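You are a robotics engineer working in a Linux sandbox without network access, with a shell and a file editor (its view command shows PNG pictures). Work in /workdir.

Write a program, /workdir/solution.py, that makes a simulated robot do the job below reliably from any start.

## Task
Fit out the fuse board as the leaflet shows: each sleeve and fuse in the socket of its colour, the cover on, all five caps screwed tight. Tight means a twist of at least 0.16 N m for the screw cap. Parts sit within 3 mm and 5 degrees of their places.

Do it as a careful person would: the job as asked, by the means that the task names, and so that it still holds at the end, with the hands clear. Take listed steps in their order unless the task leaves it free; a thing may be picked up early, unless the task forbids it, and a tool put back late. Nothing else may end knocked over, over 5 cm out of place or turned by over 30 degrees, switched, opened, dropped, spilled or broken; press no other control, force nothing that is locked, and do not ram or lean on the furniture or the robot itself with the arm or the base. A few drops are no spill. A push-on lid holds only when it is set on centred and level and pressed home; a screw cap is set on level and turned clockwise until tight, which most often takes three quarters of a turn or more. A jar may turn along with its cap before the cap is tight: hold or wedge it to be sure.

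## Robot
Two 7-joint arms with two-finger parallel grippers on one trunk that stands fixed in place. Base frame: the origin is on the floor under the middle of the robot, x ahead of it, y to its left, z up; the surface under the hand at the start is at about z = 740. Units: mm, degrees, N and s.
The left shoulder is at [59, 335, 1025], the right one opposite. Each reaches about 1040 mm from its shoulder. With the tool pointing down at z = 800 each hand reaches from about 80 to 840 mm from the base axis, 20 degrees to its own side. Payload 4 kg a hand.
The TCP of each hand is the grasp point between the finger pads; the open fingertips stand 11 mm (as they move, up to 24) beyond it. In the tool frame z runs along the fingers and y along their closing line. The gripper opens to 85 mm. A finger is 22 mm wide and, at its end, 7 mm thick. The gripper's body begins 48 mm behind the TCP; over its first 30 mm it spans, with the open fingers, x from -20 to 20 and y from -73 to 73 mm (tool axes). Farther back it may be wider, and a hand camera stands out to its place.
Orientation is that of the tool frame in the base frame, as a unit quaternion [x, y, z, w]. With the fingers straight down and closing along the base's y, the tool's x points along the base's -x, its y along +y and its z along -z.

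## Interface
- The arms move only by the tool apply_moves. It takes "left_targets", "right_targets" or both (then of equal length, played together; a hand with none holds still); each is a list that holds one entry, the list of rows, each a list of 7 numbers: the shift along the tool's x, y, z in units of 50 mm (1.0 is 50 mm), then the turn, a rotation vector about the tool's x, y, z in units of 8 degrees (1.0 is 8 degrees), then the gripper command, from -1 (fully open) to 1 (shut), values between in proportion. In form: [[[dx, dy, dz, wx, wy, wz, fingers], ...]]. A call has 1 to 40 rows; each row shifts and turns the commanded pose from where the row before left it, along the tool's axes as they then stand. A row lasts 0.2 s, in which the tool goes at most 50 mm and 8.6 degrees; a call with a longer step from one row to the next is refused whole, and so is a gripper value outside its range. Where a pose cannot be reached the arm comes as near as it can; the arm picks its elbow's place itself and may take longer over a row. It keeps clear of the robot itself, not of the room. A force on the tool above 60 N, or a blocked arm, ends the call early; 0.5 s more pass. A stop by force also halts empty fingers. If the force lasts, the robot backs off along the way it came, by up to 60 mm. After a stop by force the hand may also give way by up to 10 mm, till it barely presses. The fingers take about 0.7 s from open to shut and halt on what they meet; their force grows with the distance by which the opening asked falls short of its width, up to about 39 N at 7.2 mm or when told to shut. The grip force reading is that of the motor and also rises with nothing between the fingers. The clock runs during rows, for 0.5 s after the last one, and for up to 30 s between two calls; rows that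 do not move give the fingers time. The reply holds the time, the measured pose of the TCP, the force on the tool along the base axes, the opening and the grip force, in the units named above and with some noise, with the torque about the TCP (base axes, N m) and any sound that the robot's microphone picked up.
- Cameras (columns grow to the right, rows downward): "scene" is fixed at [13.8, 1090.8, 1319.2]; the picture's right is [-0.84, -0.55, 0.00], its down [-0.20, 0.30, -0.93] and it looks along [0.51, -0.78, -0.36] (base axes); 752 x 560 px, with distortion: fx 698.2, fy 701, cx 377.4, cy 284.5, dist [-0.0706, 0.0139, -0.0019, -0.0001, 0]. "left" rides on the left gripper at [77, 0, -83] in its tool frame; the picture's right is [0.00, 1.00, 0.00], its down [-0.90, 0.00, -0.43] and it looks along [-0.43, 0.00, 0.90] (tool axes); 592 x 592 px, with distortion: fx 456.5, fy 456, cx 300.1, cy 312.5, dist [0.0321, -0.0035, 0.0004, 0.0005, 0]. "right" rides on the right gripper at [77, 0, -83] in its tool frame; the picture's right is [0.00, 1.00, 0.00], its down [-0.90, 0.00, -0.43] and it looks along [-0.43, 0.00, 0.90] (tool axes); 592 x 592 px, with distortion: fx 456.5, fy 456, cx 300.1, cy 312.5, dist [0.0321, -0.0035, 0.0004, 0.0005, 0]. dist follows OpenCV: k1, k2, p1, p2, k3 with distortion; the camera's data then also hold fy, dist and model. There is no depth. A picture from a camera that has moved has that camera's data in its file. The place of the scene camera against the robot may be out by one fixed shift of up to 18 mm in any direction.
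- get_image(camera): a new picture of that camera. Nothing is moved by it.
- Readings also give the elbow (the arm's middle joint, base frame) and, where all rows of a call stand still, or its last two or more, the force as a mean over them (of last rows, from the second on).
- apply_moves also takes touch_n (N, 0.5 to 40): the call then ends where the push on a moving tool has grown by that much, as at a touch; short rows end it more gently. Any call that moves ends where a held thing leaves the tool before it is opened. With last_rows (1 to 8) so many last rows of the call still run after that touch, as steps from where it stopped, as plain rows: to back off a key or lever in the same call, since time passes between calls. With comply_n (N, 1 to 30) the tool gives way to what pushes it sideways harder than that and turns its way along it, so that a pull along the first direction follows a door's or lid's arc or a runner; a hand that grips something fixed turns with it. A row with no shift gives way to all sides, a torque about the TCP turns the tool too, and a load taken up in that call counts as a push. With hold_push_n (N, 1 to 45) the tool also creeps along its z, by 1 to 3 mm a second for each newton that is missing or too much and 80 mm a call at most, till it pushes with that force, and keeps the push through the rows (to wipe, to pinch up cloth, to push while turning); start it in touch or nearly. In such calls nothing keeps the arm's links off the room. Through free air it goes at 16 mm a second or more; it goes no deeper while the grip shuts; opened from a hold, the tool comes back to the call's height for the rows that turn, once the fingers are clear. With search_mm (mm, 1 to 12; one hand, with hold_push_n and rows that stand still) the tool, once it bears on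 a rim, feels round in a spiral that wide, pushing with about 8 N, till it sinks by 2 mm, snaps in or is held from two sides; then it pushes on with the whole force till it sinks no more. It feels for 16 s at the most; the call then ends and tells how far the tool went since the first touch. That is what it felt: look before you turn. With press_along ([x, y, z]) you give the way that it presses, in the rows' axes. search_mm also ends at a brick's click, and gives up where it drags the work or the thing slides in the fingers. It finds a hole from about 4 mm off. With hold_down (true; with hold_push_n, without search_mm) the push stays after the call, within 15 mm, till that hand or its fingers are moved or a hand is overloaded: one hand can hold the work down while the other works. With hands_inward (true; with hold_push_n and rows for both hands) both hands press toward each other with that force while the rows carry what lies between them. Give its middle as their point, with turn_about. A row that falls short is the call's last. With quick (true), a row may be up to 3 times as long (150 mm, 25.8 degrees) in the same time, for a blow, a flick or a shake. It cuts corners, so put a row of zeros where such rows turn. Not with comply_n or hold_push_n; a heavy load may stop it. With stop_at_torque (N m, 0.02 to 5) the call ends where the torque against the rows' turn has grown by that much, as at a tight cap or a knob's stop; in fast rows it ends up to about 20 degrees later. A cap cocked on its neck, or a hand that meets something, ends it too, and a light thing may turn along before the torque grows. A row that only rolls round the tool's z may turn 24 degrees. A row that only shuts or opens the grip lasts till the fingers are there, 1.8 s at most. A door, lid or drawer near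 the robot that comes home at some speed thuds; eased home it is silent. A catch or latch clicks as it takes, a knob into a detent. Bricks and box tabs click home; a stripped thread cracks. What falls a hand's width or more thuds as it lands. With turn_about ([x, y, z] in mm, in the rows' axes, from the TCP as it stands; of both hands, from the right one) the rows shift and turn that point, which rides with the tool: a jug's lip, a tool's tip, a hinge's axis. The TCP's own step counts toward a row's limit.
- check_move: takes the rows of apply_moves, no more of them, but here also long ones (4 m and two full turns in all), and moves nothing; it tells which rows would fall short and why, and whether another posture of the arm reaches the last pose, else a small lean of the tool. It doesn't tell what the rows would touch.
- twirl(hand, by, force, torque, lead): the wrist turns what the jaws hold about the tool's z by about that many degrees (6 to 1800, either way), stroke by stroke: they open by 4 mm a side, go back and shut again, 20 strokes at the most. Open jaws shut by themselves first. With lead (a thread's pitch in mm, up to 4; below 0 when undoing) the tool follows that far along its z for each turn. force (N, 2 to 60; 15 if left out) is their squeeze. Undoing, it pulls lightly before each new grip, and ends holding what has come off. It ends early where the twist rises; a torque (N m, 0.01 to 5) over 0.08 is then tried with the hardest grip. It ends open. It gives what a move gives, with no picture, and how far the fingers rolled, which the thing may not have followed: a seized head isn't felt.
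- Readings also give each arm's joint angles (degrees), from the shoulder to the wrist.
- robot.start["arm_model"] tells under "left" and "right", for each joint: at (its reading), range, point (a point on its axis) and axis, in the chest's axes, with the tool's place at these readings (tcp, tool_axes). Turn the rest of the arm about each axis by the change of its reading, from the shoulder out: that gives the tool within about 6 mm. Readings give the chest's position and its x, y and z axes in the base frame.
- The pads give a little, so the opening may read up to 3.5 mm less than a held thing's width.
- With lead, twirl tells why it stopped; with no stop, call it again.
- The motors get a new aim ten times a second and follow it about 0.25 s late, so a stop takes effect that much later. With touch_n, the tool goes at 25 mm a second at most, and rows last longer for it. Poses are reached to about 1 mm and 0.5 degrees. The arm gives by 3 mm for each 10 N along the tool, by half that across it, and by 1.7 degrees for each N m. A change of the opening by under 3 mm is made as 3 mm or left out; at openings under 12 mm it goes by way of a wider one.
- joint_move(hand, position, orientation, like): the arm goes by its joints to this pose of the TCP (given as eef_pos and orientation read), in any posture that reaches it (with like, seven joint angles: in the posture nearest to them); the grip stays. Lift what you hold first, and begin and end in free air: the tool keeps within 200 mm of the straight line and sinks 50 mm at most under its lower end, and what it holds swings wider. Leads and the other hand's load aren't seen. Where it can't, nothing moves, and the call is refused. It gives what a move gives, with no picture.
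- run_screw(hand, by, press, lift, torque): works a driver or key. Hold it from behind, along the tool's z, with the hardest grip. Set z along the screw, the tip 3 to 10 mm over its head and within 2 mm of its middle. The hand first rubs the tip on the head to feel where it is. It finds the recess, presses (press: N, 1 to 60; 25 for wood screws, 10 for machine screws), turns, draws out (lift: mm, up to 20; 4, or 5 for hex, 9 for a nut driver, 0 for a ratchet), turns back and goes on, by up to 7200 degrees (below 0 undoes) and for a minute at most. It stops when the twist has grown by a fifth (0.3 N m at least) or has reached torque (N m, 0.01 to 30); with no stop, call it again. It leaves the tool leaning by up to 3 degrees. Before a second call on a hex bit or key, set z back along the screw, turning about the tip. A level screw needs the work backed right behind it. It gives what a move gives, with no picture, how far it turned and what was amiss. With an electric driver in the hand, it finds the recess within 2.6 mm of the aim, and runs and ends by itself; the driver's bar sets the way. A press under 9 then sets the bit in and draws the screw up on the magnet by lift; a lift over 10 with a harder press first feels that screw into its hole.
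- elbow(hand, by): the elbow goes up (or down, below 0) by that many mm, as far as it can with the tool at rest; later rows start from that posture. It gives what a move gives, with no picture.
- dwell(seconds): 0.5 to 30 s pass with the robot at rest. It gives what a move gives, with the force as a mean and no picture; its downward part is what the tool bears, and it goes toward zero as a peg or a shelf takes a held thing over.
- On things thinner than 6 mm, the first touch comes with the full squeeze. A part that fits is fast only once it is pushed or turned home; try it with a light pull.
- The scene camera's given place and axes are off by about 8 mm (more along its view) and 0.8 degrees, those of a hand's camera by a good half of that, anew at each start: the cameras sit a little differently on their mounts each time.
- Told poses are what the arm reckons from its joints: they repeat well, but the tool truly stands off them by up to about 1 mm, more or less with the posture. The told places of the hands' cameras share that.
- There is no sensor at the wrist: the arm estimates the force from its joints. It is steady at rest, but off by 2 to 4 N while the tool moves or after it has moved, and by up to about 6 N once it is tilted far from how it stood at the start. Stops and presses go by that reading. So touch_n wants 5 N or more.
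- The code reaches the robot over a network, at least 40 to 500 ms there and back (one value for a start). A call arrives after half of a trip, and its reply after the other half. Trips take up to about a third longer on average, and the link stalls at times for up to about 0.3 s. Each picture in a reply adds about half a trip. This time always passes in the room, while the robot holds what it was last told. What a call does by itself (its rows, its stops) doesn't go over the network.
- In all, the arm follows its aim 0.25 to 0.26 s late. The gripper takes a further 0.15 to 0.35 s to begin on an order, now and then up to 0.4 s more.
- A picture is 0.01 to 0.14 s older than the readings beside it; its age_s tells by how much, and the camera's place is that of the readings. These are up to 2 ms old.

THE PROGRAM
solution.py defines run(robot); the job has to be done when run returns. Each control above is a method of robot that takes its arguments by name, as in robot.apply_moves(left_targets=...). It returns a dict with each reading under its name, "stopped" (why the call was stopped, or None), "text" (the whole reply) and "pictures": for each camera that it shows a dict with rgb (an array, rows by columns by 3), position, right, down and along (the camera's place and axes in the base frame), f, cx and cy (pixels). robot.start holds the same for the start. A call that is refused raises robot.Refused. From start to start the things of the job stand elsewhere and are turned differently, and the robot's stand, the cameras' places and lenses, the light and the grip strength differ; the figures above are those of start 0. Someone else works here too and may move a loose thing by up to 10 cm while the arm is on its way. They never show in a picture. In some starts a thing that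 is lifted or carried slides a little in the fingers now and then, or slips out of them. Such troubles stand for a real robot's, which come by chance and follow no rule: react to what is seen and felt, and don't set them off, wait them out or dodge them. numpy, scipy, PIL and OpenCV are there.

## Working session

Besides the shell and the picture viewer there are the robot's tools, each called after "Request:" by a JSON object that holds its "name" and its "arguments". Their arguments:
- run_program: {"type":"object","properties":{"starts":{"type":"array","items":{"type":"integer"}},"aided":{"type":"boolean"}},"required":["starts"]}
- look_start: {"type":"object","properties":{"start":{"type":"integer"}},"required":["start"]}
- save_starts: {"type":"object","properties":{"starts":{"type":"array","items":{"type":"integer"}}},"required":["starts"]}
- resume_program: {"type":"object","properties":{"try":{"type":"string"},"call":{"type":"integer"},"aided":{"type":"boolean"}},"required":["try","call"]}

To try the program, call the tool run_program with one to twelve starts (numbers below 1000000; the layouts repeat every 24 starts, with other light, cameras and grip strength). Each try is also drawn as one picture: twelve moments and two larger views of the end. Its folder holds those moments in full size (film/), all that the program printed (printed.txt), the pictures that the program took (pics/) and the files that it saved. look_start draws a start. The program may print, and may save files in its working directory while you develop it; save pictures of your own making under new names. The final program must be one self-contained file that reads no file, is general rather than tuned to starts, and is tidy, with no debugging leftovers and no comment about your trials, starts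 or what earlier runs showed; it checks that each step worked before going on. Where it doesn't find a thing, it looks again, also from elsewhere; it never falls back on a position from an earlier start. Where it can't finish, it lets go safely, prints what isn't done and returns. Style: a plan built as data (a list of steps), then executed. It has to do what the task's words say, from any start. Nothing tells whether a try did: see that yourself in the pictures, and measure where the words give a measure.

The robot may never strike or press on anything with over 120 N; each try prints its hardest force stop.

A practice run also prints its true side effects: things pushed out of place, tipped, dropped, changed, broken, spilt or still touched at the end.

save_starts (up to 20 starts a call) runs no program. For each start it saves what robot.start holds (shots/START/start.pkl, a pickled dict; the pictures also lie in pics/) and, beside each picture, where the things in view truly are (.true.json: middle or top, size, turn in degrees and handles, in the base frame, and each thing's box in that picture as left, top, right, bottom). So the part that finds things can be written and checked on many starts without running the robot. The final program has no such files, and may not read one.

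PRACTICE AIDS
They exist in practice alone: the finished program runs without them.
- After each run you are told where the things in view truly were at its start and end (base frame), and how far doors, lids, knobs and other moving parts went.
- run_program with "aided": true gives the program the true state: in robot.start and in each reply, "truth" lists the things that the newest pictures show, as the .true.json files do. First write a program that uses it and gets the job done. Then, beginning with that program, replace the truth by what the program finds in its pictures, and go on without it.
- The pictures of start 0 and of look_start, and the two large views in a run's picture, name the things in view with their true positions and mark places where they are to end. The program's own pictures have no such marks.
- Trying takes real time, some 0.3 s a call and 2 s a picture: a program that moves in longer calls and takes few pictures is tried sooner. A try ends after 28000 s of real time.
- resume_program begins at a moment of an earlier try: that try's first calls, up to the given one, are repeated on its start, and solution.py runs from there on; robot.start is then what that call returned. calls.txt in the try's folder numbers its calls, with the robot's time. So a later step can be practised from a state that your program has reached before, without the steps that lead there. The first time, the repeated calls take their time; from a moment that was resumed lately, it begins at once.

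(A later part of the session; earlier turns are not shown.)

```bash
cd /workdir; cat src/c_view.py src/d_board.py
```

```text
# ------------------------------------------------------------------------------ pictures

COLOURS = ("green", "red", "grey", "blue", "yellow")
TINTS = COLOURS + ("white", "brass", "black", "wood", "table")


def ramp(value, zero, one):
    return np.clip((value - zero) / (one - zero), 0.0, 1.0)


def tint_maps(rgb):
    """How well each pixel matches each of TINTS, from 0 to 255."""
    hue, _, value = cv2.split(cv2.cvtColor(rgb, cv2.COLOR_RGB2HSV))
    vivid = (value - rgb.min(-1)) / (value + 8.0)

    def near(centre, spread):
        return ramp(np.abs(wrap(hue - centre)), spread + 8, spread)

    table = near(207, 10) * ramp(vivid, 0.1, 0.15) * ramp(vivid, 0.48, 0.4)
    level = value / (np.median(value[table > 0.5]) if table.mean() > 0.02 else 150.0)
    maps = {"green": near(131, 22) * ramp(vivid, 0.12, 0.3),
            "red": near(1, 12) * ramp(vivid, 0.2, 0.45),
            "grey": ramp(vivid, 0.17, 0.09) * ramp(level, 1.5, 1.25) * ramp(level, 0.1, 0.25),
            "blue": near(221, 11) * ramp(vivid, 0.38, 0.52),
            "yellow": near(55, 12) * ramp(vivid, 0.25, 0.45),
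            "white": ramp(vivid, 0.28, 0.14) * ramp(level, 0.6, 1.0) * (1.0 - table),
            "brass": near(44, 14) * ramp(vivid, 0.25, 0.5),
            "black": np.maximum(ramp(level, 0.6, 0.4), 0.35 * ramp(vivid, 0.4, 0.3)) * (1.0 - table),
            "wood": near(43, 14) * ramp(vivid, 0.14, 0.26) * ramp(level, 0.6, 0.9),
            "table": table}
    return np.stack([(255 * maps[tint]).astype(np.uint8) for tint in TINTS], -1)


class View:
    """One picture of a hand's camera, with the place it was taken from."""

    def __init__(self, picture, hand):
        self.hand, self.raw = hand, picture["rgb"]
        self.size = np.array(self.raw.shape[1::-1])
        left, _, right = np.linalg.svd(np.array([picture["right"], picture["down"], picture["along"]]).T)
        self.told_pos, self.told_rot = hand.pos - hand.bias + hand.rot @ hand.camera_at, left @ right
        self.focal = np.array([picture["f"], picture["fy"]])
        self.centre = np.array([picture["cx"], picture["cy"]])
        self.lens = picture["dist"]
        self.fingers = [hand.pos + box(*ranges) @ hand.rot.T for ranges in finger_boxes(hand.width)]
        self.develop()

    def place(self, mount, bias):
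        self.eye = self.told_pos + bias + self.told_rot @ mount[:3]
        self.rot = self.told_rot @ turn(mount[3:])

    def develop(self):
        """Apply what is known of the camera by now."""
        self.place(self.hand.mount, self.hand.bias)
        self.tints = tint_maps(self.softened(0.7))
        self.slopes = {}
        self.unmask()

    def softened(self, blur):
        gains = np.float32(self.hand.gains)
        return cv2.GaussianBlur(np.minimum(self.raw * gains, 255 * gains.min()), (0, 0), blur)

    def unmask(self, fingers=True):
        """Start the record of what hides what: for each pixel, the height up to which things are hidden."""
        self.hidden = np.zeros(self.raw.shape[:2], np.uint16)
        for corners in self.fingers if fingers else ():
            self.mask(corners, 9999, grow=6)

    def mask(self, points, height, grow=0):
        ahead = points[(points - self.eye) @ self.rot[:, 2] > 12.0]
        if len(ahead) > 2:
            patch = np.zeros(self.hidden.shape, np.uint8)
            hull = cv2.convexHull(np.clip(self.project(ahead), -8000, 8000).round().astype(np.int32))
            cv2.fillConvexPoly(patch, hull, 1)
            cv2.polylines(patch, [hull], True, int(grow >= 0), 1 + 2 * abs(grow))
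            np.maximum(self.hidden, np.uint16(height), out=self.hidden, where=patch > 0)

    def project(self, points):
        local = (points - self.eye) @ self.rot
        depth = np.maximum(local[..., 2], 1.0)
        x, y = local[..., 0] / depth, local[..., 1] / depth
        k1, k2, p1, p2 = self.lens[:4]
        r2 = np.minimum(x * x + y * y, 2.0)
        radial = 1.0 + r2 * (k1 + k2 * r2) + 2 * p1 * y + 2 * p2 * x
        return np.stack([x * radial + p2 * r2, y * radial + p1 * r2], -1) * self.focal + self.centre

    def pixels(self, points):
        """The rows and columns that show these points, and whether they are in sight."""
        spots = np.rint(self.project(points)).astype(np.int32)
        inside = np.clip(spots, 3, self.size - 4)
        rows, columns = inside[..., 1], inside[..., 0]
        return rows, columns, (inside == spots).all(-1) & (self.hidden[rows, columns] < points[..., 2])

    def covers(self, points, radius):
        """Whether balls around these points reach into the picture."""
        local = (points - self.eye) @ self.rot
        return np.abs(local[..., :2]).max(-1) < 0.68 * local[..., 2] + radius

    def normals(self, points, tangents):
        along = unit(self.project(points + 0.3 * tangents) - self.project(points))
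        return np.stack([-along[..., 1], along[..., 0]], -1)

    def scale(self, point):
        """Pixels per mm at this point."""
        return self.focal[0] / max((point - self.eye) @ self.rot[:, 2], 60.0)

    def slope(self, rows, columns, blur):
        """The colour gradient's tensor at these pixels and this blur, in contrast across the edge."""
        blur = 2 ** round(np.log2(max(blur, 1.0)))
        if blur not in self.slopes:
            soft = self.softened(blur)
            gain = 0.31 * np.hypot(blur, 1.0) / (soft.max(-1, keepdims=True) + 50.0)
            gx, gy = ((cv2.Sobel(soft, -1, *order) * gain)[blur // 2::blur, blur // 2::blur]
                      for order in ((1, 0), (0, 1)))
            self.slopes[blur] = np.stack([gx * gx, gx * gy, gy * gy]).mean(-1).astype(np.float16)
        tensor = self.slopes[blur]
        last_row, last_column = np.array(tensor.shape[1:]) - 1
        return np.float32(tensor[:, np.minimum(rows // blur, last_row), np.minimum(columns // blur, last_column)])

    def edge_support(self, points, tangents, blur):
        """How clearly (0 to 1) an edge runs along each tangent, and whether its point is in sight."""
        rows, columns, seen = self.pixels(points)
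        xx, xy, yy = self.slope(rows, columns, blur)
        nx, ny = np.moveaxis(self.normals(points, tangents), -1, 0)
        across = np.abs(nx * nx * xx + 2 * nx * ny * xy + ny * ny * yy)
        contrast = np.maximum(np.sqrt(across) - 1.2 * np.sqrt(np.abs(xx + yy - across)), 0.0)
        return contrast ** 2 / (contrast ** 2 + 0.08 ** 2), seen

    def snap(self, points, tangents, reach, keys=None):
        """Find the edges nearest to these points: their pixels, their normals and which were found.

        A key weighs red, green and blue such that the sum rises outward across that edge.
        """
        spots, normals = self.project(points), self.normals(points, tangents)
        steps = np.arange(-reach - 1.0, reach + 1.1, 0.25)
        line = (spots[:, None] + steps[:, None] * normals[:, None]).astype(np.float32)
        colours = cv2.remap(np.float32(self.raw), line, None, cv2.INTER_LINEAR, borderMode=cv2.BORDER_REPLICATE)
        jumps, steps = colours[:, 8:] - colours[:, :-8], steps[4:-4]
        strength = norm(jumps) / 1.7 if keys is None else (jumps * keys[:, None]).sum(-1)
        best = (strength * (1.0 - 0.5 * (steps / reach) ** 2)).argmax(1)
        peak = strength[np.arange(len(best)), best]
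        weight = np.maximum(strength - 0.6 * peak[:, None], 0) * (np.abs(steps - steps[best, None]) < 1.6)
        offset = (weight * steps).sum(1) / (weight.sum(1) + 1e-6)
        found = self.pixels(points)[2] & (peak > 7.0) & (best > 0) & (best < len(steps) - 1)
        return spots + offset[:, None] * normals, normals, found

    def plan_view(self, grid, tint):
        """One tint at the points of a grid; NaN where they are out of sight."""
        rows, columns, seen = self.pixels(grid)
        return np.where(seen, self.tints[rows, columns, TINTS.index(tint)] / 255.0, np.nan)


def fit_edges(views, outline, guess, slack, reaches):
    """Adjust the values so that outline(values, view) lies on the edges in the views.

    outline gives points, tangents, which of them can be seen, and keys (see View.snap).
    slack tells how far each value is thought to be from the guess at most.
    """
    values = guess = np.array(guess, float)
    for reach in reaches:
        marks = []
        for view in views:
            points, tangents, visible, keys = outline(values, view)
            spots, normals, found = view.snap(points, tangents, reach, keys)
            marks.append((view, spots, normals, found & (visible > 0)))

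        def misses(trial):
            gaps = []
            for view, spots, normals, found in marks:
                points = outline(trial, view)[0]
                gaps.append(((view.project(points) - spots) * normals).sum(1)[found])
            return np.concatenate(gaps + [(trial - guess) / slack * 0.3])

        values = least_squares(misses, values, loss="cauchy", f_scale=max(reach / 4, 0.5), x_scale=slack,
                               diff_step=1e-6, max_nfev=15).x
    return values


# ----------------------------------------------------------------------------- the board

PITCH = 60.0                        # from socket to socket; COLOURS is their order from the left
PLATE, COLLAR, RIM = 10.2, 25.9, 35.9       # heights over the table: label, white collar, brass ring
PATCH_X, PATCH_SIZE = -40.75, np.array([12.4, 52.8])
RING = 16.04


def table_grid(height, step, around=(0.0, 0.0), reach=np.inf):
    """A level grid of points at this height over the table."""
    ranges = np.clip(np.array(around[:2]) + [[-reach], [reach]], *AREA).T
    x, y = np.meshgrid(*(np.arange(low, high, step) for low, high in ranges), indexing="ij")
    return np.stack([x, y, np.full_like(x, TABLE + height)], -1)


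def blobs(mask, grid):
    """The outlines, in mm, of the patches in a mask on a grid."""
    outlines, _ = cv2.findContours(mask.astype(np.uint8), cv2.RETR_EXTERNAL, cv2.CHAIN_APPROX_NONE)
    return [grid[outline[:, 0, 1], outline[:, 0, 0], :2].astype(np.float32) for outline in outlines]


def rectangle(outline):
    """The middle, the direction of the long side, the length and the width of an outline."""
    middle, (first, second), angle = cv2.minAreaRect(outline)
    return np.array(middle), angle + (0 if first > second else 90), max(first, second), min(first, second)


@dataclass
class Board:
    """The middle socket's place on the table, and the direction from the labels to the sockets."""
    x: float
    y: float
    yaw: float

    def at(self, local):
        return np.asarray(local, float) @ turn(UP * self.yaw).T + [self.x, self.y, TABLE]

    @staticmethod
    def offset(colour):
        return (2 - COLOURS.index(colour)) * PITCH

    def socket(self, colour, height=0.0):
        return self.at([0.0, self.offset(colour), height])

    def patch(self, colour):
        return self.at([PATCH_X, self.offset(colour), PLATE])

    def solids(self):
        """The lugs, the plate, the plinth and the sockets."""
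        parts = [box((-31, -6), (-186, 186), (0, 5)), box((-80, 43), (-165, 165), (0, PLATE)),
                 box((-23, 23), (-147, 147), (PLATE, 16.5))]
        for colour in COLOURS:
            middle = [0.0, self.offset(colour), 0.0]
            parts += [middle + np.vstack([circle(radius, 16, low), circle(radius, 16, high)])
                      for radius, low, high in ((19.0, 16.5, COLLAR), (RING, COLLAR, RIM))]
        return [self.at(part) for part in parts]


def board_marks():
    """Edges of the bare board in its own frame: points, outward directions, keys and facing.

    Facing is 1 for an edge that shows on its far side only, -1 on its near side, else 0.
    """
    keys = {"green": (1, 0, 0), "red": (0, 1, 0), "grey": (0, 1, 0), "blue": (1, 0, 0), "yellow": (0, 0, 1)}
    marks = []
    for colour in COLOURS:
        socket = np.array([0.0, Board.offset(colour), 0.0])
        for out in heading(np.arange(0.0, 360.0, 90.0)):
            along = np.cross(UP, out)
            half, length = np.abs(out[:2]) @ PATCH_SIZE / 2, np.abs(along[:2]) @ PATCH_SIZE
            for shift in np.linspace(-0.35, 0.35, int(length // 8) + 3) * length:
                marks.append((socket + [PATCH_X, 0, PLATE] + out * half + along * shift, out, keys[colour], 0))
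        for out in heading(np.arange(0.0, 360.0, 30.0)):
            marks.append((socket + UP * RIM + out * RING, out, (-0.75, 0, 1), 1))
            marks.append((socket + UP * COLLAR + out * RING, out, (-0.75, 0, 1), -1))
    return [np.array(column, float) for column in zip(*marks)]


def label_patches(view):
    """The coloured patches of the label that a view shows whole: colour, pixel and the board they imply."""
    grid, found = table_grid(PLATE, 1.5, view.eye, 450.0), []
    for colour in ("green", "red", "blue", "yellow"):
        for outline in blobs(view.plan_view(grid, colour) > 0.5, grid):
            middle, direction, length, width = rectangle(outline)
            if abs(length - PATCH_SIZE[1]) < 5.0 and abs(width - PATCH_SIZE[0]) < 4.0:
                yaw = direction % 180.0 - 90.0
                x, y = middle - Board(0.0, 0.0, yaw).patch(colour)[:2]
                found.append((colour, view.project(np.append(middle, TABLE + PLATE)), (x, y, yaw)))
    return found


def find_board(views):
    """The board's rough place, by the vote of its label's patches."""
    votes = np.array([vote for view in views for _, _, vote in label_patches(view)]).reshape(-1, 3)
    agreeing = max((votes[norm(votes - vote) < 25.0] for vote in votes), key=len, default=[])
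    if len(agreeing) < 3:
        raise Trouble("the board is nowhere to be seen")
    return Board(*np.median(agreeing, 0))


def calibrate(hands, views, rough):
    """Find the board's exact place together with each camera's mount and white balance."""
    def unpack(values, view):
        errors = values[3:].reshape(-1, 8)[hands.index(view.hand)]
        view.place(errors[:6], np.append(errors[6:], 0.0))
        return Board(*values[:3])

    def patch_misses(values):
        gaps = [(values - guess) / slack]
        for view, colour, pixel in patches:
            middle = unpack(values, view).patch(colour)
            gaps.append(view.project(middle) - pixel)
        return np.concatenate(gaps)

    def outline(values, view):
        board = unpack(values, view)
        points, outward = board.at(local), out @ turn(UP * board.yaw).T
        away = (unit(points - view.eye) * outward).sum(1)
        return points, np.cross(UP, outward), (facing == 0) | (facing * away > 0.03), keys

    local, out, keys, facing = board_marks()
    guess = np.array([rough.x, rough.y, rough.yaw] + [0.0] * 8 * len(hands))
    slack = np.array([30.0, 30.0, 10.0] + ([8.0] * 3 + [1.0] * 3 + [0.3, 0.3]) * len(hands))
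    patches = [(view, colour, pixel) for view in views for colour, pixel, vote in label_patches(view)
               if norm(vote - guess[:3]) < 30.0]
    values = least_squares(patch_misses, guess, loss="soft_l1", x_scale=slack).x
    values = fit_edges(views, outline, values, slack, (6, 4, 2, 2))
    board = Board(*values[:3])
    for hand, errors in zip(hands, values[3:].reshape(-1, 8)):
        gaps, greys = [], []
        for view in (view for view in views if view.hand is hand):
            points, tangents, visible, _ = outline(values, view)
            spots, _, found = view.snap(points, tangents, 4, keys)
            gaps += norm(spots - view.project(points))[found & visible].tolist()
            rows, columns, seen = view.pixels(board.patch("grey") + np.mgrid[-3:4, -18:19, 0:1].reshape(3, -1).T)
            greys += view.raw[rows[seen], columns[seen]].tolist()
        if len(gaps) < 200 or np.median(gaps) > 0.8 or not greys:
            raise Trouble(f"the {hand.side} camera could not be matched to the board")
        grey = np.array(greys, float) + 1.0
        hand.mount, hand.bias = errors[:6], np.append(errors[6:], 0.0)
        hand.gains = np.median(grey.mean(1, keepdims=True) / grey, 0)
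        hand.take(hand.reply)
    for view in views:
        view.develop()
    return board
```

```bash
cd /workdir; cat src/e_shapes.py src/f_world.py
```

```text
# ---------------------------------------------------------------------- how things look

ELEVATIONS = np.arange(-90.0, 91.0, 5.0)
SURE = 0.35         # a match that needs no rival to be tried


def line(start, end, count):
    """Points along a straight edge, each with the stretch of the edge that it stands for."""
    stretch = (np.array(end, float) - start) / count
    return [(start + stretch * (k + 0.5), stretch) for k in range(count)]


def hoop(middle, axis, radius):
    """The same for a circular edge around the x or the z axis."""
    spokes = np.roll(circle(radius, 16), axis[0], 1)
    return [(middle + spoke, np.cross(axis, spoke) * np.pi / 8) for spoke in spokes]


class Shape:
    """A kind of thing: its edges, points of a known tint, and the solids it fills.

    They are given in its own frame, which has z along the thing's axis and x upward. A shape's
    pose is a position and an axis; the poses in which it can rest are (height, axes) pairs.
    """
    likenesses = (0.0,)     # the shifts along its axis that leave most of it looking the same

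    def __init__(self, edges, paints, solids, rests, grain):
        self.points, self.stretches = (np.array(column, float) for column in zip(*sum(edges, [])))
        self.lines = np.repeat(np.eye(len(edges)), [len(edge) for edge in edges], 0)
        self.spots = np.array([spot for spot, _ in paints], float)
        self.tints = np.array([TINTS.index(tint) for _, tint in paints])
        self.groups = self.tints[:, None] == np.unique(self.tints)
        self.solids, self.rests = solids, rests
        self.grain = grain      # the step in which it is sought
        self.reach = norm(self.points).max()

    def frame(self, axis, front=UP):
        front = front + [1e-4, 0.0, 0.0]
        front = unit(front - axis * (front * axis).sum(-1, keepdims=True))
        return np.stack([front, np.cross(axis, front), axis], -2)

    def bodies(self, pos, axis, up=UP):
        return [pos + solid @ self.frame(axis, up) for solid in self.solids]

    def edges(self, pos, axis, eye):
        """Points on the edges, their tangents, and how much of each shows from the eye."""
        frame = self.frame(axis)
        points = pos[..., None, :] + self.points @ frame
        shares = norm(self.stretches) / norm(self.stretches).sum()
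        return points, unit(self.stretches) @ frame, np.broadcast_to(shares, points.shape[:-1])

    def paints(self, pos, axis, eye):
        """The tinted points, and how much of each shows from the eye."""
        spots = pos[..., None, :] + self.spots @ self.frame(axis)
        return spots, np.full(spots.shape[:-1], 1.0 / len(self.spots))


class Round(Shape):
    """A turned part, with its middle as origin; its frame's x turns toward whoever looks at it.

    The profile runs from foot to top and the rings show as edges; both hold (height, radius).
    Bands are (height, radius, tint, upward part of the surface's normal).
    """

    def __init__(self, profile, rings, bands, rests, grain):
        heights, radii = np.array(profile, float).T
        self.length, self.radius = heights[-1], radii.max()
        half = self.length / 2
        self.outline = heights - half, radii
        edges = [hoop(UP * (z - half), (0, 0, 1), r) for z, r in rings]
        edges += [line([0, side * r0, z0 - half], [0, side * r1, z1 - half], int(z1 - z0) // 3)
                  for (z0, r0), (z1, r1) in zip(profile, profile[1:]) for side in (-1, 1) if z1 - z0 > 4]
        paints = [(spot, tint) for z, r, tint, _ in bands for spot in circle(r, 8, z - half)]
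        normals = np.vstack([circle(np.sqrt(1.0 - up ** 2), 8, up) for *_, up in bands])
        solid = np.vstack([circle(r, 16, z - half) for z, r in profile])
        ways = {"upright": (half, UP[None]), "inverted": (half, -UP[None]),
                "lying": (self.radius, heading(np.arange(0.0, 360.0, 20.0)))}
        super().__init__(edges, paints, [solid], [ways[rest] for rest in rests], grain)
        self.flanks = np.abs(self.points[:, 1]) * self.lines[:, len(rings):].any(1)
        self.edge_shares = self.shares(self.points, lambda rays: norm(np.cross(rays, self.stretches)))
        self.paint_shares = self.shares(self.spots, lambda rays: np.maximum((rays * normals).sum(1) - 0.2, 0.0))

    def shares(self, points, weigh):
        """For each of ELEVATIONS, each point's share in what an eye there sees."""
        table = []
        for level, up, _ in heading(ELEVATIONS):
            rays = unit(200.0 * np.array([level, 0.0, up]) - points)
            sight = points[:, None] + np.arange(1.0, 60.0)[:, None] * rays[:, None]
            inside = norm(sight[..., :2]) < np.interp(sight[..., 2], *self.outline, left=0, right=0) - 0.4
            weights = weigh(rays) * ~inside.any(1)
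            table.append(weights / max(weights.sum(), 1e-6))
        return np.array(table)

    def seen_from(self, pos, axis, eye):
        elevation = np.degrees(np.arcsin(np.clip((unit(eye - pos) * axis).sum(-1), -1.0, 1.0)))
        return self.frame(axis, eye - pos), np.rint((elevation + 90.0) / 5.0).astype(int)

    def edges(self, pos, axis, eye):
        frame, level = self.seen_from(pos, axis, eye)
        near = np.minimum(self.flanks / (norm(np.cross(eye - pos, axis))[..., None] + 1.0), 0.5)
        bulge = (1.0 / np.sqrt(1.0 - near ** 2) - 1.0) * self.points[:, 1]
        points = pos[..., None, :] + self.points @ frame + bulge[..., None] * frame[..., None, 1, :]
        return points, unit(self.stretches) @ frame, self.edge_shares[level]

    def paints(self, pos, axis, eye):
        frame, level = self.seen_from(pos, axis, eye)
        return pos[..., None, :] + self.spots @ frame, self.paint_shares[level]


class Bar(Shape):
    """A level bar with its middle as origin, and holes in its top: (place along it, radius)."""

    def __init__(self, length, width, height, tint, holes=()):
        self.length, self.radius, self.top = length, width / 2, height / 2
        if holes:
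            self.likenesses = (0.0, PITCH, -PITCH)
        corners = box([self.top], [-width / 2, width / 2], [-length / 2, length / 2])
        edges = [line(corners[start], corners[end], count)
                 for start, end, count in ((0, 1, 24), (2, 3, 24), (0, 2, 6), (1, 3, 6))]
        edges += [hoop([self.top, 0, place], (1, 0, 0), radius) for place, radius in holes]
        spots = box([self.top], [-0.38 * width, 0.38 * width], np.linspace(-0.47, 0.47, 16) * length)
        paints = [(spot, tint) for spot in spots]
        solid = box([-self.top, self.top], [-width / 2, width / 2], [-length / 2, length / 2])
        super().__init__(edges, paints, [solid], [(self.top, heading(np.arange(0.0, 180.0, 4.0)))], 6.0)


def leaflet():
    """A card that stands like a tent and faces the robot; the origin is the middle of its front foot."""
    half, face, slope = 210.3, np.array([0.866, 0.5, 0.0]), 0.577
    edges = [line(-half * UP, half * UP, 20)] + [line(end * UP, end * UP + 120 * face, 6) for end in (-half, half)]
    paints = [(face * up + UP * along, "white") for up in (12, 40) for along in np.linspace(-200, 200, 9)]
    paints += [([-4, -15, along], "table") for along in np.linspace(-200, 200, 9)]
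    solids = [box([back / slope, min((back + 15) / slope, 270)], [back, 310 - back], [-half, half])
              for back in range(0, 151, 15)]
    return Shape(edges, paints, solids, [(4.0, heading(np.arange(50.0, 131.0, 4.0)))], 10.0)


def tip_radius(colour):
    return 3.0 + COLOURS.index(colour)


def sleeve(colour):
    mouth = tip_radius(colour) + 1.8
    brim = (mouth + 10.75) / 2
    return Round([(0, 10.75), (19, 10.75)], [(0, 10.75), (0, mouth - 1.2), (19, 10.75), (19, mouth), (18.9, mouth - 1.2)],
                 [(19, brim, colour, 1), (0, brim, colour, -1), (6, 10.75, colour, 0), (14, 10.75, colour, 0)],
                 ("upright", "lying"), 3.0)


def fuse(colour):
    tip = tip_radius(colour)
    return Round([(0, tip), (15, tip), (15.1, 8.5), (16.5, 10.5), (44, 10.5), (47.5, 7.5), (50, 7)],
                 [(0, tip), (16.3, 10.3), (32, 10.5), (43.7, 10.5), (50, 7), (50, 4.5)],
                 [(50, 2.0, colour, 1), (36.5, 10.5, colour, 0), (40.5, 10.5, colour, 0),
                  (45.7, 9.0, "white", 0.65), (19, 10.5, "white", 0), (31, 10.5, "white", 0)],
                 ("upright", "lying", "inverted"), 3.0)


CAP = Round([(0, 13.3), (16, 13.3), (16.1, 15.5), (18, 17), (45, 17), (50, 13.9)],
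            [(0, 13.3), (16.3, 16.5), (50, 13.9), (50, 5.7)],
            [(4, 13.3, "brass", 0), (11, 13.3, "brass", 0), (22, 17, "white", 0), (32, 17, "white", 0),
             (42, 17, "white", 0), (50, 10, "white", 1)],
            ("lying", "upright", "inverted"), 5.0)
COVER = Bar(302.0, 54.0, 24.0, "black", [(Board.offset(colour), 17.7) for colour in COLOURS])
RACK = Bar(249.0, 48.0, 22.0, "wood")


def tint_match(shape, pos, axis, views):
    """How well (0 to 1) the views show the shape's tints at each of these poses."""
    sums, counts, due = np.zeros((3, len(pos), shape.groups.shape[1]))
    for view in views:
        near = np.flatnonzero(view.covers(pos, shape.reach))
        spots, shares = shape.paints(pos[near], axis[near], view.eye)
        rows, columns, seen = view.pixels(spots)
        sums[near] += (shares * seen * view.tints[rows, columns, shape.tints] / 255.0) @ shape.groups
        counts[near] += (shares * seen) @ shape.groups
        due[near] = np.maximum(due[near], shares @ shape.groups)
    return np.prod((sums + 0.005) / (counts + 0.1 * due + 0.01), 1) ** (1.0 / shape.groups.shape[1])


def edge_match(shape, pos, axis, views, blur=0.0):
    """How well (0 to 1) the views show each and all of the shape's edges at each pose, and how much they see."""
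    sums, counts = np.zeros((2, len(pos), shape.lines.shape[1]))
    for view in views:
        near = np.flatnonzero(view.covers(pos, shape.reach))
        if len(near):
            points, tangents, shares = shape.edges(pos[near], axis[near], view.eye)
            support, seen = view.edge_support(points, tangents, max(blur, 0.6) * view.scale(pos[near[0]]))
            sums[near] += (shares * seen * support) @ shape.lines
            counts[near] += (shares * seen) @ shape.lines
    seen = counts.sum(1) + 1e-6
    logs = np.log(0.08 + 0.92 * sums / (counts + 1e-6))
    return np.exp((counts * logs).sum(1) / seen) * seen / (seen + 0.15), seen


def match(shape, pos, axis, views, blur=0.0):
    """The score, by tints and edges together, of each of these poses."""
    return np.sqrt(tint_match(shape, pos, axis, views)) * edge_match(shape, pos, axis, views, blur)[0] ** 2


def spread(pos, axis, shifts, spin, moves):
    """All poses that come of these ones by each move: multiples of two shifts and of one turn."""
    return ((pos[:, None] + moves[:, :2] @ shifts).reshape(-1, 3),
            np.einsum("mij,nj->nmi", turn(moves[:, 2:] * spin), axis).reshape(-1, 3))


def climb(shape, pos, axis, views):
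    """The best score and pose near these poses, by ever finer level steps and turns."""
    moves = box((-1, 0, 1), (-1, 0, 1), (-1, 0, 1) if abs(axis[0, 2]) < 0.7 else (0,))
    for step, kept in zip(shape.grain / np.array([2.0, 4.0, 8.0]), (12, 4, 2)):
        best = np.argsort(-match(shape, pos, axis, views, step))[:kept]
        pos, axis = spread(pos[best], axis[best], LEVEL * step, UP * 80.0 * step / shape.reach, moves)
    scores = match(shape, pos, axis, views)
    return scores.max(), pos[scores.argmax()], axis[scores.argmax()]


def search(shape, cells, views):
    """The best match of a shape that rests on one of these points: score, position and axis."""
    found = [(0.0, None, None)]
    for height, axes in shape.rests:
        places = cells + UP * height
        tints = np.array([tint_match(shape, places, np.broadcast_to(axis, places.shape), views) for axis in axes])
        which, where = np.unravel_index(np.argsort(-tints, None)[:600], tints.shape)
        if tints.max(initial=0.0) > 0.2:
            found.append(climb(shape, places[where], axes[which], views))
        if found[-1][0] > SURE:
            break
    return max(found, key=lambda match: match[0])


def search_askew(shape, cells, views, terrain):
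    """The same for a shape that leans on something in the terrain, at any slant and height over these points.

    Since the height is unknown, a match counts only if more than one view shows it.
    """
    def possible(pos, axis):
        belly = pos - UP * 0.7 * min(height for height, _ in shape.rests)
        core = np.vstack([belly, *(pos + share * shape.length * axis for share in (-0.4, -0.2, 0.2, 0.4))])
        return (core[:, 2] > terrain.heights(core)[0]).reshape(5, -1).all(0)

    random, count = np.random.default_rng(0), 12000
    pos = random.choice(cells, count) + UP * random.uniform(5.0, 45.0, (count, 1))
    axis = unit(random.normal(size=(count, 3)) * [1.0, 1.0, min(20.0 / shape.reach, 1.0)])
    best = np.argsort(-tint_match(shape, pos, axis, views) * possible(pos, axis))[:1000]
    pos, axis = pos[best], axis[best]
    for step in shape.grain * np.geomspace(0.7, 0.06, 14):
        best = np.argsort(-match(shape, pos, axis, views, step) * possible(pos, axis))[:30].repeat(16)
        jitter = step * random.normal(size=(2, len(best), 3)) * (np.arange(len(best)) % 16 > 0)[:, None]
        pos, axis = pos[best] + jitter[0], unit(axis[best] + 1.5 * jitter[1] / shape.reach)
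    scores = match(shape, pos, axis, views) * possible(pos, axis)
    scores *= edge_match(shape, pos, axis, views)[1] > 1.3
    pos, axis = pos[scores.argmax()], axis[scores.argmax()]
    leans = terrain.heights(shape.edges(pos, axis, pos + 200.0 * UP)[0])[1].max() > TABLE
    return scores.max() * leans, pos, axis


def fit_pose(shape, pos, axis, views, shifts, turns, reach):
    """Lay a shape on the edges in the views by moving it along shifts and about turns.

    The length of each shift and turn tells how far off the pose may be that way.
    """
    shifts, turns = np.reshape(shifts, (-1, 3)), np.reshape(turns, (-1, 3))

    def pose(values):
        return pos + values[:len(shifts)] @ shifts, turn(values[len(shifts):] @ turns) @ axis

    def outline(values, view):
        points, tangents, shares = shape.edges(*pose(values), view.eye)
        return points, tangents, shares > 0.12 * shares.max(), None

    views = [view for view in views if view.covers(pos, shape.reach)]
    count = len(shifts) + len(turns)
    return pose(fit_edges(views, outline, np.zeros(count), np.ones(count), (reach, 2.5, 1.5)))


def fit_held(shape, pos, axis, view, tool):
    """The pose of a part that was last known in this one, between fingers that have these axes.

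    It can only have slid and turned in the plane of the pads. A shift along the line of sight
    hardly shows, so that is believed only if it makes the outline fit clearly better.
    """
    def score(pos, axis):
        return edge_match(shape, pos, axis, [view])[0]

    def refined(pos, axis, shifts, doubt):
        pos, axis = fit_pose(shape, pos, axis, [view], shifts, [2.0 * closing, 0.5 * UP], 6.0)
        return score(pos[None], axis[None])[0] - doubt, pos, axis

    view.unmask(fingers=False)
    closing, sight = tool[:, 1], unit(pos - view.eye)
    across = np.cross(sight, closing)
    fits = [(0.3, pos, axis), refined(pos, axis, [across, closing], 0.0), refined(pos, axis, tool.T, 0.1)]
    if max(fit[0] for fit in fits) < 0.4:
        slides = box(range(-17, 18), range(-4, 5), range(-5, 6))
        places, axes = spread(pos[None], axis[None], np.array([0.7 * across, 3.0 * sight]), 4.0 * closing, slides)
        lengthwise = pos + np.arange(-30.0, 31.0)[:, None] * axis
        places, axes = np.vstack([places, lengthwise]), np.vstack([axes, np.broadcast_to(axis, lengthwise.shape)])
        best = np.argmax(score(places, axes) - 0.004 * norm(places - pos) - 0.3 * norm(axes - axis))
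        fits.append(refined(places[best], axes[best], tool.T, 0.1))
    return max(fits, key=lambda fit: fit[0])[1:]


# ------------------------------------------------------------------ what is on the table

@dataclass
class Handling:
    """Where a kind of part is taken, measured along its axis from its middle; the first choices are the best."""
    flank: tuple        # the stretch that is as wide as the part
    levels: tuple       # the point that the fingers aim at
    depths: tuple       # how far the fingertips go past that point
    bite: float = 3.9   # how far they have to be past the flank's middle line


HANDLING = {"sleeve": Handling((-9.5, 9.5), (7.5, 2.0), (4.0, 1.0)),
            "cover": Handling((-75.0, 75.0), (0.0, 30.0, -30.0, 60.0, -60.0), (4.0, 0.0, -4.0), -4.1),
            "fuse": Handling((-8.0, 19.0), (11.0, 5.0), (10.0, 6.0, 2.0)),
            "cap": Handling((-7.0, 20.0), (8.0, 14.0, 0.0), (11.0, 6.0, 4.0))}


@dataclass(eq=False)
class Thing:
    """One thing; its position is None while it is not known where it is."""
    kind: str
    shape: Shape
    colour: str = None
    pos: np.ndarray = None
    axis: np.ndarray = None
    fitted: bool = False
    askew: bool = False     # it leans on something, so its pose is known only roughly

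    def suits(self, kind, colour):
        return self.kind == kind and self.colour in (colour, None)

    def bodies(self):
        return [] if self.pos is None else self.shape.bodies(self.pos, self.axis)


class World:
    """The board and the things around it, kept up to date from pictures."""
    # The least scores that count as seeing a thing:
    FOUND, STILL_THERE, PUT_IN_SEAT, FELL_IN_SEAT = 0.27, 0.42, 0.43, 0.55

    def __init__(self, board, views):
        self.board = board
        grid = table_grid(0.0, 6.0)
        bare = np.any([view.plan_view(grid, "table") > 0.5 for view in views], 0)
        self.top = cv2.convexHull(max(blobs(ndimage.binary_opening(bare, iterations=3), grid), key=cv2.contourArea))
        plain_last = sorted(COLOURS, key=lambda colour: colour == "grey")
        self.leaflet, self.rack = Thing("leaflet", leaflet()), Thing("rack", RACK)
        self.cover = Thing("cover", COVER)
        self.caps = [Thing("cap", CAP) for _ in COLOURS]
        self.fuses = {colour: Thing("fuse", fuse(colour), colour) for colour in plain_last}
        self.sleeves = {colour: Thing("sleeve", sleeve(colour), colour) for colour in plain_last}
        self.things = [self.leaflet, self.rack, self.cover, *self.caps, *self.fuses.values(), *self.sleeves.values()]

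    def solids(self, things):
        return self.board.solids() + [body for thing in things for body in thing.bodies()]

    def terrain(self, *without):
        return Terrain(self.solids(thing for thing in self.things if thing not in without))

    def lost(self):
        return [thing for thing in self.things if thing.pos is None]

    @staticmethod
    def hide(views, solids, above=3.0):
        """Blank out these solids in the views, for all that is not this much above them."""
        for view, solid in itertools.product(views, solids):
            if view.covers(solid.mean(0), norm(solid - solid.mean(0)).max()):
                view.mask(solid, solid[:, 2].max() + above, grow=2)

    def likely_cells(self, shape, views):
        """Points on the table, or on what is fixed to it, near which the views show a shape's main tint."""
        grid = table_grid(0.0, shape.grain)
        ground = Terrain(self.solids(thing for thing in self.things if thing.fitted or thing is self.rack))
        grid[..., 2] = ground.heights(grid.reshape(-1, 3))[0].reshape(grid.shape[:2])
        tinted = np.zeros(grid.shape[:2], bool)
        for view in views:
            near = view.covers(grid, 0.0)
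            tinted[near] |= view.plan_view(grid[near] + UP * shape.rests[0][0], TINTS[shape.tints[0]]) > 0.4
        cells = grid[ndimage.binary_dilation(tinted, iterations=int(np.ceil(12.0 / shape.grain)))]
        return cells[np.array([cv2.pointPolygonTest(self.top, cell[:2], True) for cell in cells]) > 12.0]

    def check(self, thing, views):
        """Measure a thing again if the views show its place; it is lost if it is not there."""
        def match(pos, axis):
            return edge_match(thing.shape, pos[None], axis[None], views)

        views = [view for view in views if view.scale(thing.pos) > 0.9]
        known = thing.pos, thing.axis
        if match(*known)[1] > 0.4:
            reach = min(3.0 * max(view.scale(thing.pos) for view in views), 9.0)
            measured = fit_pose(thing.shape, *known, views, 3.0 * LEVEL, 3.0 * UP, reach)
            best = measured if match(*measured)[0] > match(*known)[0] - 0.02 else known
            thing.pos, thing.axis = best if match(*best)[0] > self.STILL_THERE else (None, None)

    def find(self, thing, views, fallen):
        """Look for a lost thing on the table, on what is fixed to it and, if it may have fallen, askew."""
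        shape, cells = thing.shape, self.likely_cells(thing.shape, views)
        found = search(shape, cells[cells[:, 2] == TABLE], views)
        if found[0] < SURE:
            found = max(found, search(shape, cells[cells[:, 2] > TABLE], views), key=lambda match: match[0])
        score, pos, axis = found
        thing.askew = False
        if score > self.FOUND:
            thing.pos, thing.axis = fit_pose(shape, pos, axis, views, 3.0 * LEVEL, 3.0 * UP, 3.0)
            cells = cells[norm((cells - pos)[:, :2]) < 20.0]
        if fallen and thing.kind in HANDLING and len(cells):
            better, pos, axis = search_askew(shape, cells, views, self.terrain(thing))
            same = thing.pos is not None and norm(pos - thing.pos) < 2.5 and norm(np.cross(axis, thing.axis)) < 0.1
            if better > max(score, self.FOUND) + 0.06 and not same:
                thing.pos, thing.axis, thing.askew = pos, axis, True

    def observe(self, views, fallen=False):
        """Check the things that the views should show, then look in them for those that are lost."""
        self.hide(views, self.solids(thing for thing in self.things if thing.fitted))
        for thing in self.things:
            if thing.pos is not None and not thing.fitted:
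                if thing is not self.leaflet and not thing.askew:
                    self.check(thing, views)
                self.hide(views, thing.bodies())
        for thing in self.lost():
            self.find(thing, views, fallen)
            self.hide(views, thing.bodies())

    def offset_from(self, place, part, view):
        """How far from a seat the view shows a part that sits in it or on it; None if it is not there."""
        self.hide([view], self.solids(thing for thing in self.things if thing.fitted and thing is not part), -1.0)
        near = box((-0.6, 0.0, 0.6), (-0.6, 0.0, 0.6), np.arange(-4.0, 20.0, 0.5))
        shifts = np.vstack([near + along * place.axis for along in part.shape.likenesses])
        scores = edge_match(part.shape, place.pos + shifts, np.broadcast_to(place.axis, shifts.shape), [view])[0]
        there = scores.max() > (self.FELL_IN_SEAT if part.pos is None else self.PUT_IN_SEAT)
        return shifts[scores.argmax()] if there else None
```

```bash
cd /workdir; cat src/g_plan.py; cat dev/build.py exp/log.py
```

```text
# -------------------------------------------------------------------- choosing the grips

HOVER = 62.0        # how far above its grip a hand stops to look
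YAWS = np.arange(0.0, 360.0, 15.0)
TILTS = (0.0, 12.0, -12.0, 25.0, -25.0, 37.0, -35.0, 50.0, 60.0)


@dataclass
class Place:
    """Where a part is to be put, and how far above that it may be let go."""
    pos: np.ndarray
    axis: np.ndarray
    short: float = 2.0
    fixed: bool = False         # a seat on the board, not a free place on the table
    either_way: bool = False


@dataclass
class Hold:
    """How a part sits in the tool frame, and the openings at which it is held and let go."""
    pos: np.ndarray
    axis: np.ndarray
    width: float
    opening: float

    def in_room(self, hand):
        return hand.pos + hand.rot @ self.pos, hand.rot @ self.axis

    def with_part_at(self, hand, pos, axis):
        """The hold as it is with the part in this pose; the fingers keep it in their middle."""
        return replace(self, pos=(pos - hand.pos) @ hand.rot * [1.0, 0.0, 1.0], axis=axis @ hand.rot)

    def placings(self, place):
        """The tool poses that put the part at a place."""
        lean, upright = bearing([-self.axis[2], self.axis[0]]), place.axis[2] > 0.5
        if abs(self.axis[1]) > 0.7:
            tilts = () if upright else (0.0, 25.0)
        else:
            tilts = (lean,) if upright else (wrap(lean - 90.0), wrap(lean + 90.0))
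        for tilt in (tilt for tilt in tilts if -48.0 < tilt < 82.0):
            yaw = bearing(place.axis) - bearing(Pose(place.pos, 0.0, tilt).rot @ self.axis)
            for yaw in YAWS if upright else (yaw, yaw + 180.0)[:1 + place.either_way]:
                pose = Pose(place.pos + UP * place.short, yaw, tilt)
                yield pose.moved(-pose.rot @ self.pos)


@dataclass
class Move:
    """One hand takes a part at the pick pose and puts it at a place."""
    hand: Hand
    pick: Pose
    hold: Hold
    place: Place


class Planner:
    """Finds the next move that brings one part toward its seat, among the things as they stand now."""

    def __init__(self, world, hands, part, clearance=1.5, ignoring=None):
        self.hands, self.part, self.terrain = hands, part, world.terrain(part, ignoring)
        self.clearance = clearance      # wanted under the fingers; below 0 they may come to rest on something

    def cost(self, hand, pose, hold=None):
        """How unwelcome a pose is for reach and room, with a hold or wide open; infinite if it cannot be taken."""
        strain = max(hand.arm.strain(pose), hand.arm.strain(pose.moved(UP * HOVER)))
        if strain > 1.0:
            return np.inf
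        fingers = finger_points(hold.width, hold.opening) if hold else finger_points(OPEN)
        room = self.terrain.headroom(pose.carries(fingers)) - self.clearance
        if room[0] < 0.0:
            return np.inf
        body = self.terrain.headroom(pose.carries(BODY))[1:] - 6.0
        tight = 0.8 * (room[1] < 0.0) + 0.25 * (room[2] < 0.0) + 0.8 * (body[1] < 8.0)
        return np.inf if body[0] < 0.0 else 2.0 * strain ** 2 + tight + (pose.tilt / 60.0) ** 2

    def grips(self, pos, axis):
        """All ways to take the part in this pose: how much each is disliked, the tool's pose and the hold."""
        shape, handling = self.part.shape, HANDLING[self.part.kind]
        flank = pos + np.linspace(*handling.flank, 31)[:, None] * axis
        for yaw, tilt in itertools.product(bearing(axis) + YAWS, TILTS):
            rot = Pose(pos, yaw, tilt).rot
            by_flanks, by_ends = abs(rot[:, 1] @ axis) < 0.2, abs(rot[:, 1] @ axis) > 0.975
            width = shape.length if by_ends else 2 * shape.radius
            if width > 70.0 or not (by_flanks or by_ends):
                continue
            choices = (0.0,) if by_ends else handling.levels, handling.depths, (6.5, 3.5)
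            for ranks in itertools.product(*(range(len(choice)) for choice in choices)):
                along, depth, gap = (choice[rank] for choice, rank in zip(choices, ranks))
                pose = Pose(pos + along * axis - rot[:, 2] * (fingertip(width) - depth), yaw, tilt)
                x, _, z = ((flank - pose.pos) @ rot).T
                if np.max(fingertip(width) - z, where=np.abs(x) < PAD - 1.0, initial=-np.inf) > handling.bite:
                    hold = Hold((pos - pose.pos) @ rot, axis @ rot, width, width + 2 * gap)
                    yield 0.35 * sum(ranks) + by_ends, pose, hold

    def picks(self, pos, axis):
        rated = [(dislike + self.detour(hand, pose) + self.cost(hand, pose, hold), hand, pose, hold)
                 for dislike, pose, hold in self.grips(pos, axis) for hand in self.hands]
        return sorted((pick for pick in rated if pick[0] < np.inf), key=lambda pick: pick[0])

    @staticmethod
    def detour(hand, pose):
        return 0.0 if hand.is_at(pose.moved(UP * HOVER), 14.0) else 0.5

    def placings(self, hand, hold, place):
        rated = [(self.cost(hand, pose, hold), pose) for pose in hold.placings(place)]
        return sorted((placing for placing in rated if placing[0] < np.inf), key=lambda placing: placing[0])

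    def load(self, hold):
        return self.part.shape.bodies(hold.pos, hold.axis, np.array([0.0, 0.0, -1.0]))

    def carry(self, hand, joints, start, hold, place):
        """The best pose to which the arm can really bring the held part for this place, or None."""
        def with_turn(placing):
            return placing[0] + min(abs(wrap(placing[1].yaw - start.yaw)) / 30.0, 0.3)

        for _, pose in sorted(self.placings(hand, hold, place), key=with_turn)[:5]:
            if hand.arm.route(joints, start, pose, self.terrain, hold.width, self.load(hold)):
                return pose
        return None

    def move(self, picks, place):
        """The best of these picks from which the part can be brought to a place, or None."""
        costs, options = {}, []
        for cost, hand, pose, hold in picks:
            key = hand, hold.opening, *np.round(hold.pos), *np.round(hold.axis, 1)
            if key not in costs:
                costs[key] = min((cost for cost, _ in self.placings(hand, hold, place)), default=np.inf)
            if costs[key] < np.inf:
                options.append((cost + costs[key], hand, pose, hold))
        tried = set()
        for _, hand, pose, hold in sorted(options, key=lambda option: option[0]):
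            if (hand, pose.yaw, pose.tilt) not in tried and len(tried) < 8:
                tried.add((hand, pose.yaw, pose.tilt))
                joints = hand.joints_at(pose, self.terrain, hold.opening)
                if joints is not None and self.carry(hand, joints, pose, hold, place):
                    return Move(hand, pose, hold, place)
        return None

    def stages(self):
        """Free places at which the part can be put down to be taken afresh, the handiest first."""
        shape = self.part.shape
        spots = box(np.arange(330.0, 640.0, 20.0), np.arange(-420.0, 421.0, 20.0), [TABLE])
        free = ndimage.distance_transform_edt(self.terrain.maps[0, ::4, ::4] <= TABLE) * 4.0
        room = free[tuple(((spots[:, :2] - AREA[0]) / 4.0).astype(int).T)] - shape.reach
        spots, room, chosen = spots[room > 15.0], room[room > 15.0], []
        for middle in (0.0, -180.0, 180.0) if len(spots) else ():
            chosen.append(spots[np.argmin(norm(spots - [470.0, middle, TABLE]) - 3.0 * np.minimum(room, 55.0))])
        rests = sorted(shape.rests[:2], key=lambda rest: len(rest[1]))
        return [Place(spot + UP * height, axis) for height, axes in rests for spot in chosen
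                for axis in axes[::max(len(axes) // 6, 1)]]

    def move_aside(self):
        """A move that takes the part to a free place some way off, or None."""
        picks = self.picks(self.part.pos, self.part.axis)
        moves = (self.move(picks, stage) for stage in self.stages() if norm(stage.pos - self.part.pos) > 100.0)
        return next(filter(None, moves), None)

    def next_move(self, seat):
        """The first move of the shortest way to the seat, which has up to two stops on the table; or None."""
        if self.part.askew:
            return self.move_aside()
        picks = self.picks(self.part.pos, self.part.axis)
        move = self.move(picks, seat)
        if move or not picks:
            return move
        reached = []
        for stage in self.stages():
            move = self.move(picks, stage)
            if move:
                reached.append((move, self.picks(stage.pos, stage.axis)))
                if self.move(reached[-1][1], seat):
                    return move
        for stage in self.stages() if reached else ():
            if self.move(self.picks(stage.pos, stage.axis), seat):
                for move, onward in reached:
                    if self.move(onward, stage):
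                        return move
        return None


import sys,glob
# usage: build.py [exp file] [letters]   -> solution.py
exp=sys.argv[1] if len(sys.argv)>1 and sys.argv[1]!='-' else None
letters=sys.argv[2] if len(sys.argv)>2 else None
t=''.join(open(f).read() for f in sorted(glob.glob('/workdir/src/*.py')) if letters is None or f.split('/')[-1][0] in letters)
if exp: t+='\n'+open('/workdir/exp/common.py').read()+'\n'+open(exp).read()
import os
if os.environ.get('RESUME'): t=t.replace('RESUME=None','RESUME=%r'%os.path.abspath(os.environ['RESUME']))
open('/workdir/solution.py','w').write(t.rstrip('\n')+'\n'); compile(t,'solution.py','exec'); print('built',t.count('\n'),'lines')
# development logging only: wraps the job's methods and writes log.txt
import time as _time, traceback as _tb, resource as _res
_L=open('log.txt','w',buffering=1); _R={}
NAMES={'green':'six','red':'ten','grey':'sixteen','blue':'twenty','yellow':'twenty-five'}
def log(*a): print('%4d %5.0f'%(_R.get('n',0),_R.get('t',0)),*a,file=_L)
class _Proxy:
    def __init__(s,r):
        s._r=r; s.start=_R['now']=r.start; s.Refused=r.Refused
        if RESUME: s.start=dict(pickle.load(open('/workdir/data/10/start.pkl','rb')),pictures={x:{'position':np.zeros(3)} for x in ('left','right')})
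    def __getattr__(s,n):
        f=getattr(s._r,n)
        def g(**k):
            try: r=f(**k)
            except s.Refused as e: log('  STOP refused',n,str(e)[:150],_R.get('q')); raise
            _R['q']={x:r.get(x+'_joint angles') for x in ('left','right')} if 'left_joint angles' in r else _R.get('q')
            _R['n']=_R.get('n',0)+1; _R['t']=r.get('time',_R.get('t',0))
            if n=='get_image' and 'truth' in r: _R['truth']=things(r)
            if r.get('stopped') and n!='twirl' and not ('touch_n' in k and 'as much as was asked' in r['stopped']): log('  STOP',n,r['stopped'][:170])
            for key in r:
                if 'sound' in key and r[key]: log('  SOUND',str(r[key])[:100])
            if 'search_mm' in k: log('  SEARCH',[l[:200] for l in r['text'].split('\n') if not l.startswith(('left_','right_','chest','time'))])
            if n=='twirl': log('  twirl',[l[:200] for l in r['text'].split('\n') if not l.startswith(('left_','right_','chest','time'))],r[k['hand']+'_eef_pos'])
            return r
        return g
def _truth(part,pos):
    n={'cap':'screw cap','cover':'fuse cover','fuse':NAMES.get(part.colour,'')+' amp fuse','sleeve':'%s gauge sleeve'%part.colour}.get(part.kind)
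    T=[t for t in _R.get('truth',[]) if t['name']==n]
    if not T or pos is None: return ''
    t=min(T,key=lambda t:norm(A(*t['centre'])-pos)); return 'err %s tilt %s'%(pos-A(*t['centre']),t['tilt'])
def _wrap(cls,name,after,before=None):
    f=getattr(cls,name)
    def g(s,*a,**k):
        b=before(s,*a) if before else None
        r=f(s,*a,**k); after(s,r,b,*a); return r
    setattr(cls,name,g)
def _nm(t): return '%s %s'%(t.colour or '',t.kind)
def _obs(s,r,b,views):
    for t,p in zip(s.things,b):
        if p is None and t.pos is not None and any(x is not None for x in b): log('  found',_nm(t),t.pos,t.axis,'ASKEW' if t.askew else '')
        if p is not None and t.pos is None: log('  LOST',_nm(t),p)
        if p is not None and t.pos is not None and norm(p-t.pos)>4: log('  MOVED',_nm(t),p,t.pos)
    if len(views)>1: log('survey; lost:',[_nm(t) for t in s.lost()])
_wrap(World,'observe',_obs,lambda s,v:[t.pos for t in s.things])
_wrap(Job,'take',lambda s,r,b,m:log('take',_nm(s.part),m.hand.side[0],s.part.pos,'yaw %.0f tilt %.0f open %.0f w %.1f'%(m.pick.yaw,m.pick.tilt,m.hold.opening,m.hand.width),'hold',s.held[1].pos,'lag',m.pick.pos-m.hand.pos,b),lambda s,m:_truth(s.part,s.part.pos))
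_wrap(Job,'look_at_held',lambda s,r,b:log('  held','SLID' if r else '','d',s.held[1].pos-b.pos,'ang %.1f'%angle_between(s.held[1].axis,b.axis),'same' if s.held[1] is b else '','was',_truth(s.part,b.in_room(s.held[0])[0])),lambda s:s.held[1])
_wrap(Job,'lower',lambda s,r,b,p,pl:log('  lower','ok' if r else 'FAILED','yaw %.0f tilt %.0f'%(p.yaw,p.tilt),'at',p.pos,'off',s.held[0].pos-p.pos,'touch' if s.held[0].reply['stopped'] else '','' if pl.fixed else 'STAGE %s'%pl.axis))
_wrap(World,'offset_from',lambda s,r,b,place,part,v:log('  height',None if r is None else round(r[2],1),'' if r is None or norm(r[:2])<2 else 'MOVED %s'%r,_truth(part,place.pos)))
_wrap(Job,'let_go',lambda s,r,b:log('let_go'))
_look=Hand.look
def _look2(s):
    v=_look(s); _R['view']=v; v.truth=_R.get('truth'); return v
Hand.look=_look2
def _dump(tag,job_or_world,part,**k):
    v=_R['view']; h=v.hand; W=getattr(job_or_world,'world',job_or_world)
    d={a:getattr(v,a) for a in 'told_pos told_rot focal centre lens fingers size'.split()}
    d.update(png=cv2.imencode('.png',v.raw)[1],mount=h.mount,bias=h.bias,gains=h.gains,pos=h.pos,rot=h.rot,width=h.width,side=h.side,kind=part.kind,colour=part.colour,index=W.things.index(part),
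             truth=_R.get('truth'),board=(W.board.x,W.board.y,W.board.yaw),things=[(t.pos,t.axis,t.fitted) for t in W.things],**k)
    pickle.dump(d,open('%s%04d.pkl'%(tag,_R['n']),'wb'))
def _vrec(v):
    h=v.hand; d={a:getattr(v,a) for a in 'told_pos told_rot focal centre lens fingers size'.split()}
    d.update(png=cv2.imencode('.png',v.raw)[1],mount=h.mount,bias=h.bias,gains=h.gains,side=h.side,truth=getattr(v,'truth',None)); return d
def _dump_survey(W,views,*a):
    if len(views)>1 and any(t.pos is not None for t in W.things):
        pickle.dump(dict(views=[_vrec(v) for v in views],top=W.top,board=(W.board.x,W.board.y,W.board.yaw),things=[(t.pos,t.axis,t.fitted) for t in W.things]),open('survey%04d.pkl'%_R['n'],'wb'))
_wrap(World,'observe',lambda *a:None,_dump_survey)
_lah=Job.look_at_held
def _lah2(s):
    hand,hold=s.held; r=_lah(s)
    _dump('held',s,s.part,hold=(hold.pos,hold.axis,hold.width,hold.opening))
    if TRUST and r and _R.get('truth'):
        e=_truth(s.part,hold.in_room(hand)[0])
        if e and norm(np.array(e[e.index('[')+1:e.index(']')].split(),float))<2.5:
            log('  FALSE SLIDE ignored'); s.held=hand,hold; return False
    return r
Job.look_at_held=_lah2
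_wrap(World,'offset_from',lambda s,r,b,place,part,v:_dump('seat',s,part,place=(place.pos,place.axis),result=r))
TRUST=False
RESUME=None
_play=Hand.play
def _play2(s,poses,**k):
    r=None
    try:
        r=_play(s,poses,**k); return r
    finally:
        if not r and not k and not s.is_at(poses[-1],4.): log('  OFF',s.side,len(poses),s.pos-poses[-1].pos,turn_vector(s.rot@poses[-1].rot.T),'q',s.joints)
Hand.play=_play2
_HK='opening mount bias gains camera_at aim home_joints'.split()
def _state(s,*a):
    W=s.world
    pickle.dump(dict(hands=[{k:getattr(h,k) for k in _HK} for h in s.hands],board=(W.board.x,W.board.y,W.board.yaw),top=W.top,things=[(t.pos,t.axis,t.fitted) for t in W.things],step=('seat',)+a[:2]),open('state%04d.pkl'%_R['n'],'wb'))
_wrap(Job,'choose',lambda *a:None,_state)
def _resume(s):
    class V:
        def plan_view(s,g,t): return np.ones(g.shape[:2])
    d=_R['state']; s.world=W=World(Board(*d['board']),[V()]); W.top=d['top']
    for t,(p,a,f) in zip(W.things,d['things']): t.pos,t.axis,t.fitted=p,a,f
    if 'part' in d: s.part=W.things[d['part']]
    for h,x in zip(s.hands,d['hands']): h.__dict__.update(x); h.take(_R['now'])
_co=Job.carry_out
def _co2(s,*a):
    try: return _co(s,*a)
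    except Exception: log('Traceback',_tb.format_exc()); raise
Job.carry_out=_co2
_run=run
def run(robot):
    import builtins; _p=builtins.print
    globals()['print']=lambda *a,**k:(_p(*a,**k) if k else (_p(*a),log('>>>',*a)))
    t=_time.time()
    if RESUME:
        _R['state']=d=pickle.load(open(RESUME,'rb')); _R['n']=int(RESUME[-8:-4]); Job.begin=_resume; del PLAN[:PLAN.index(d['step'])]
    try: _run(_Proxy(robot))
    finally: log('cpu %.0f real %.0f mem %d'%(_time.process_time(),_time.time()-t,_res.getrusage(0).ru_maxrss//1024))
```

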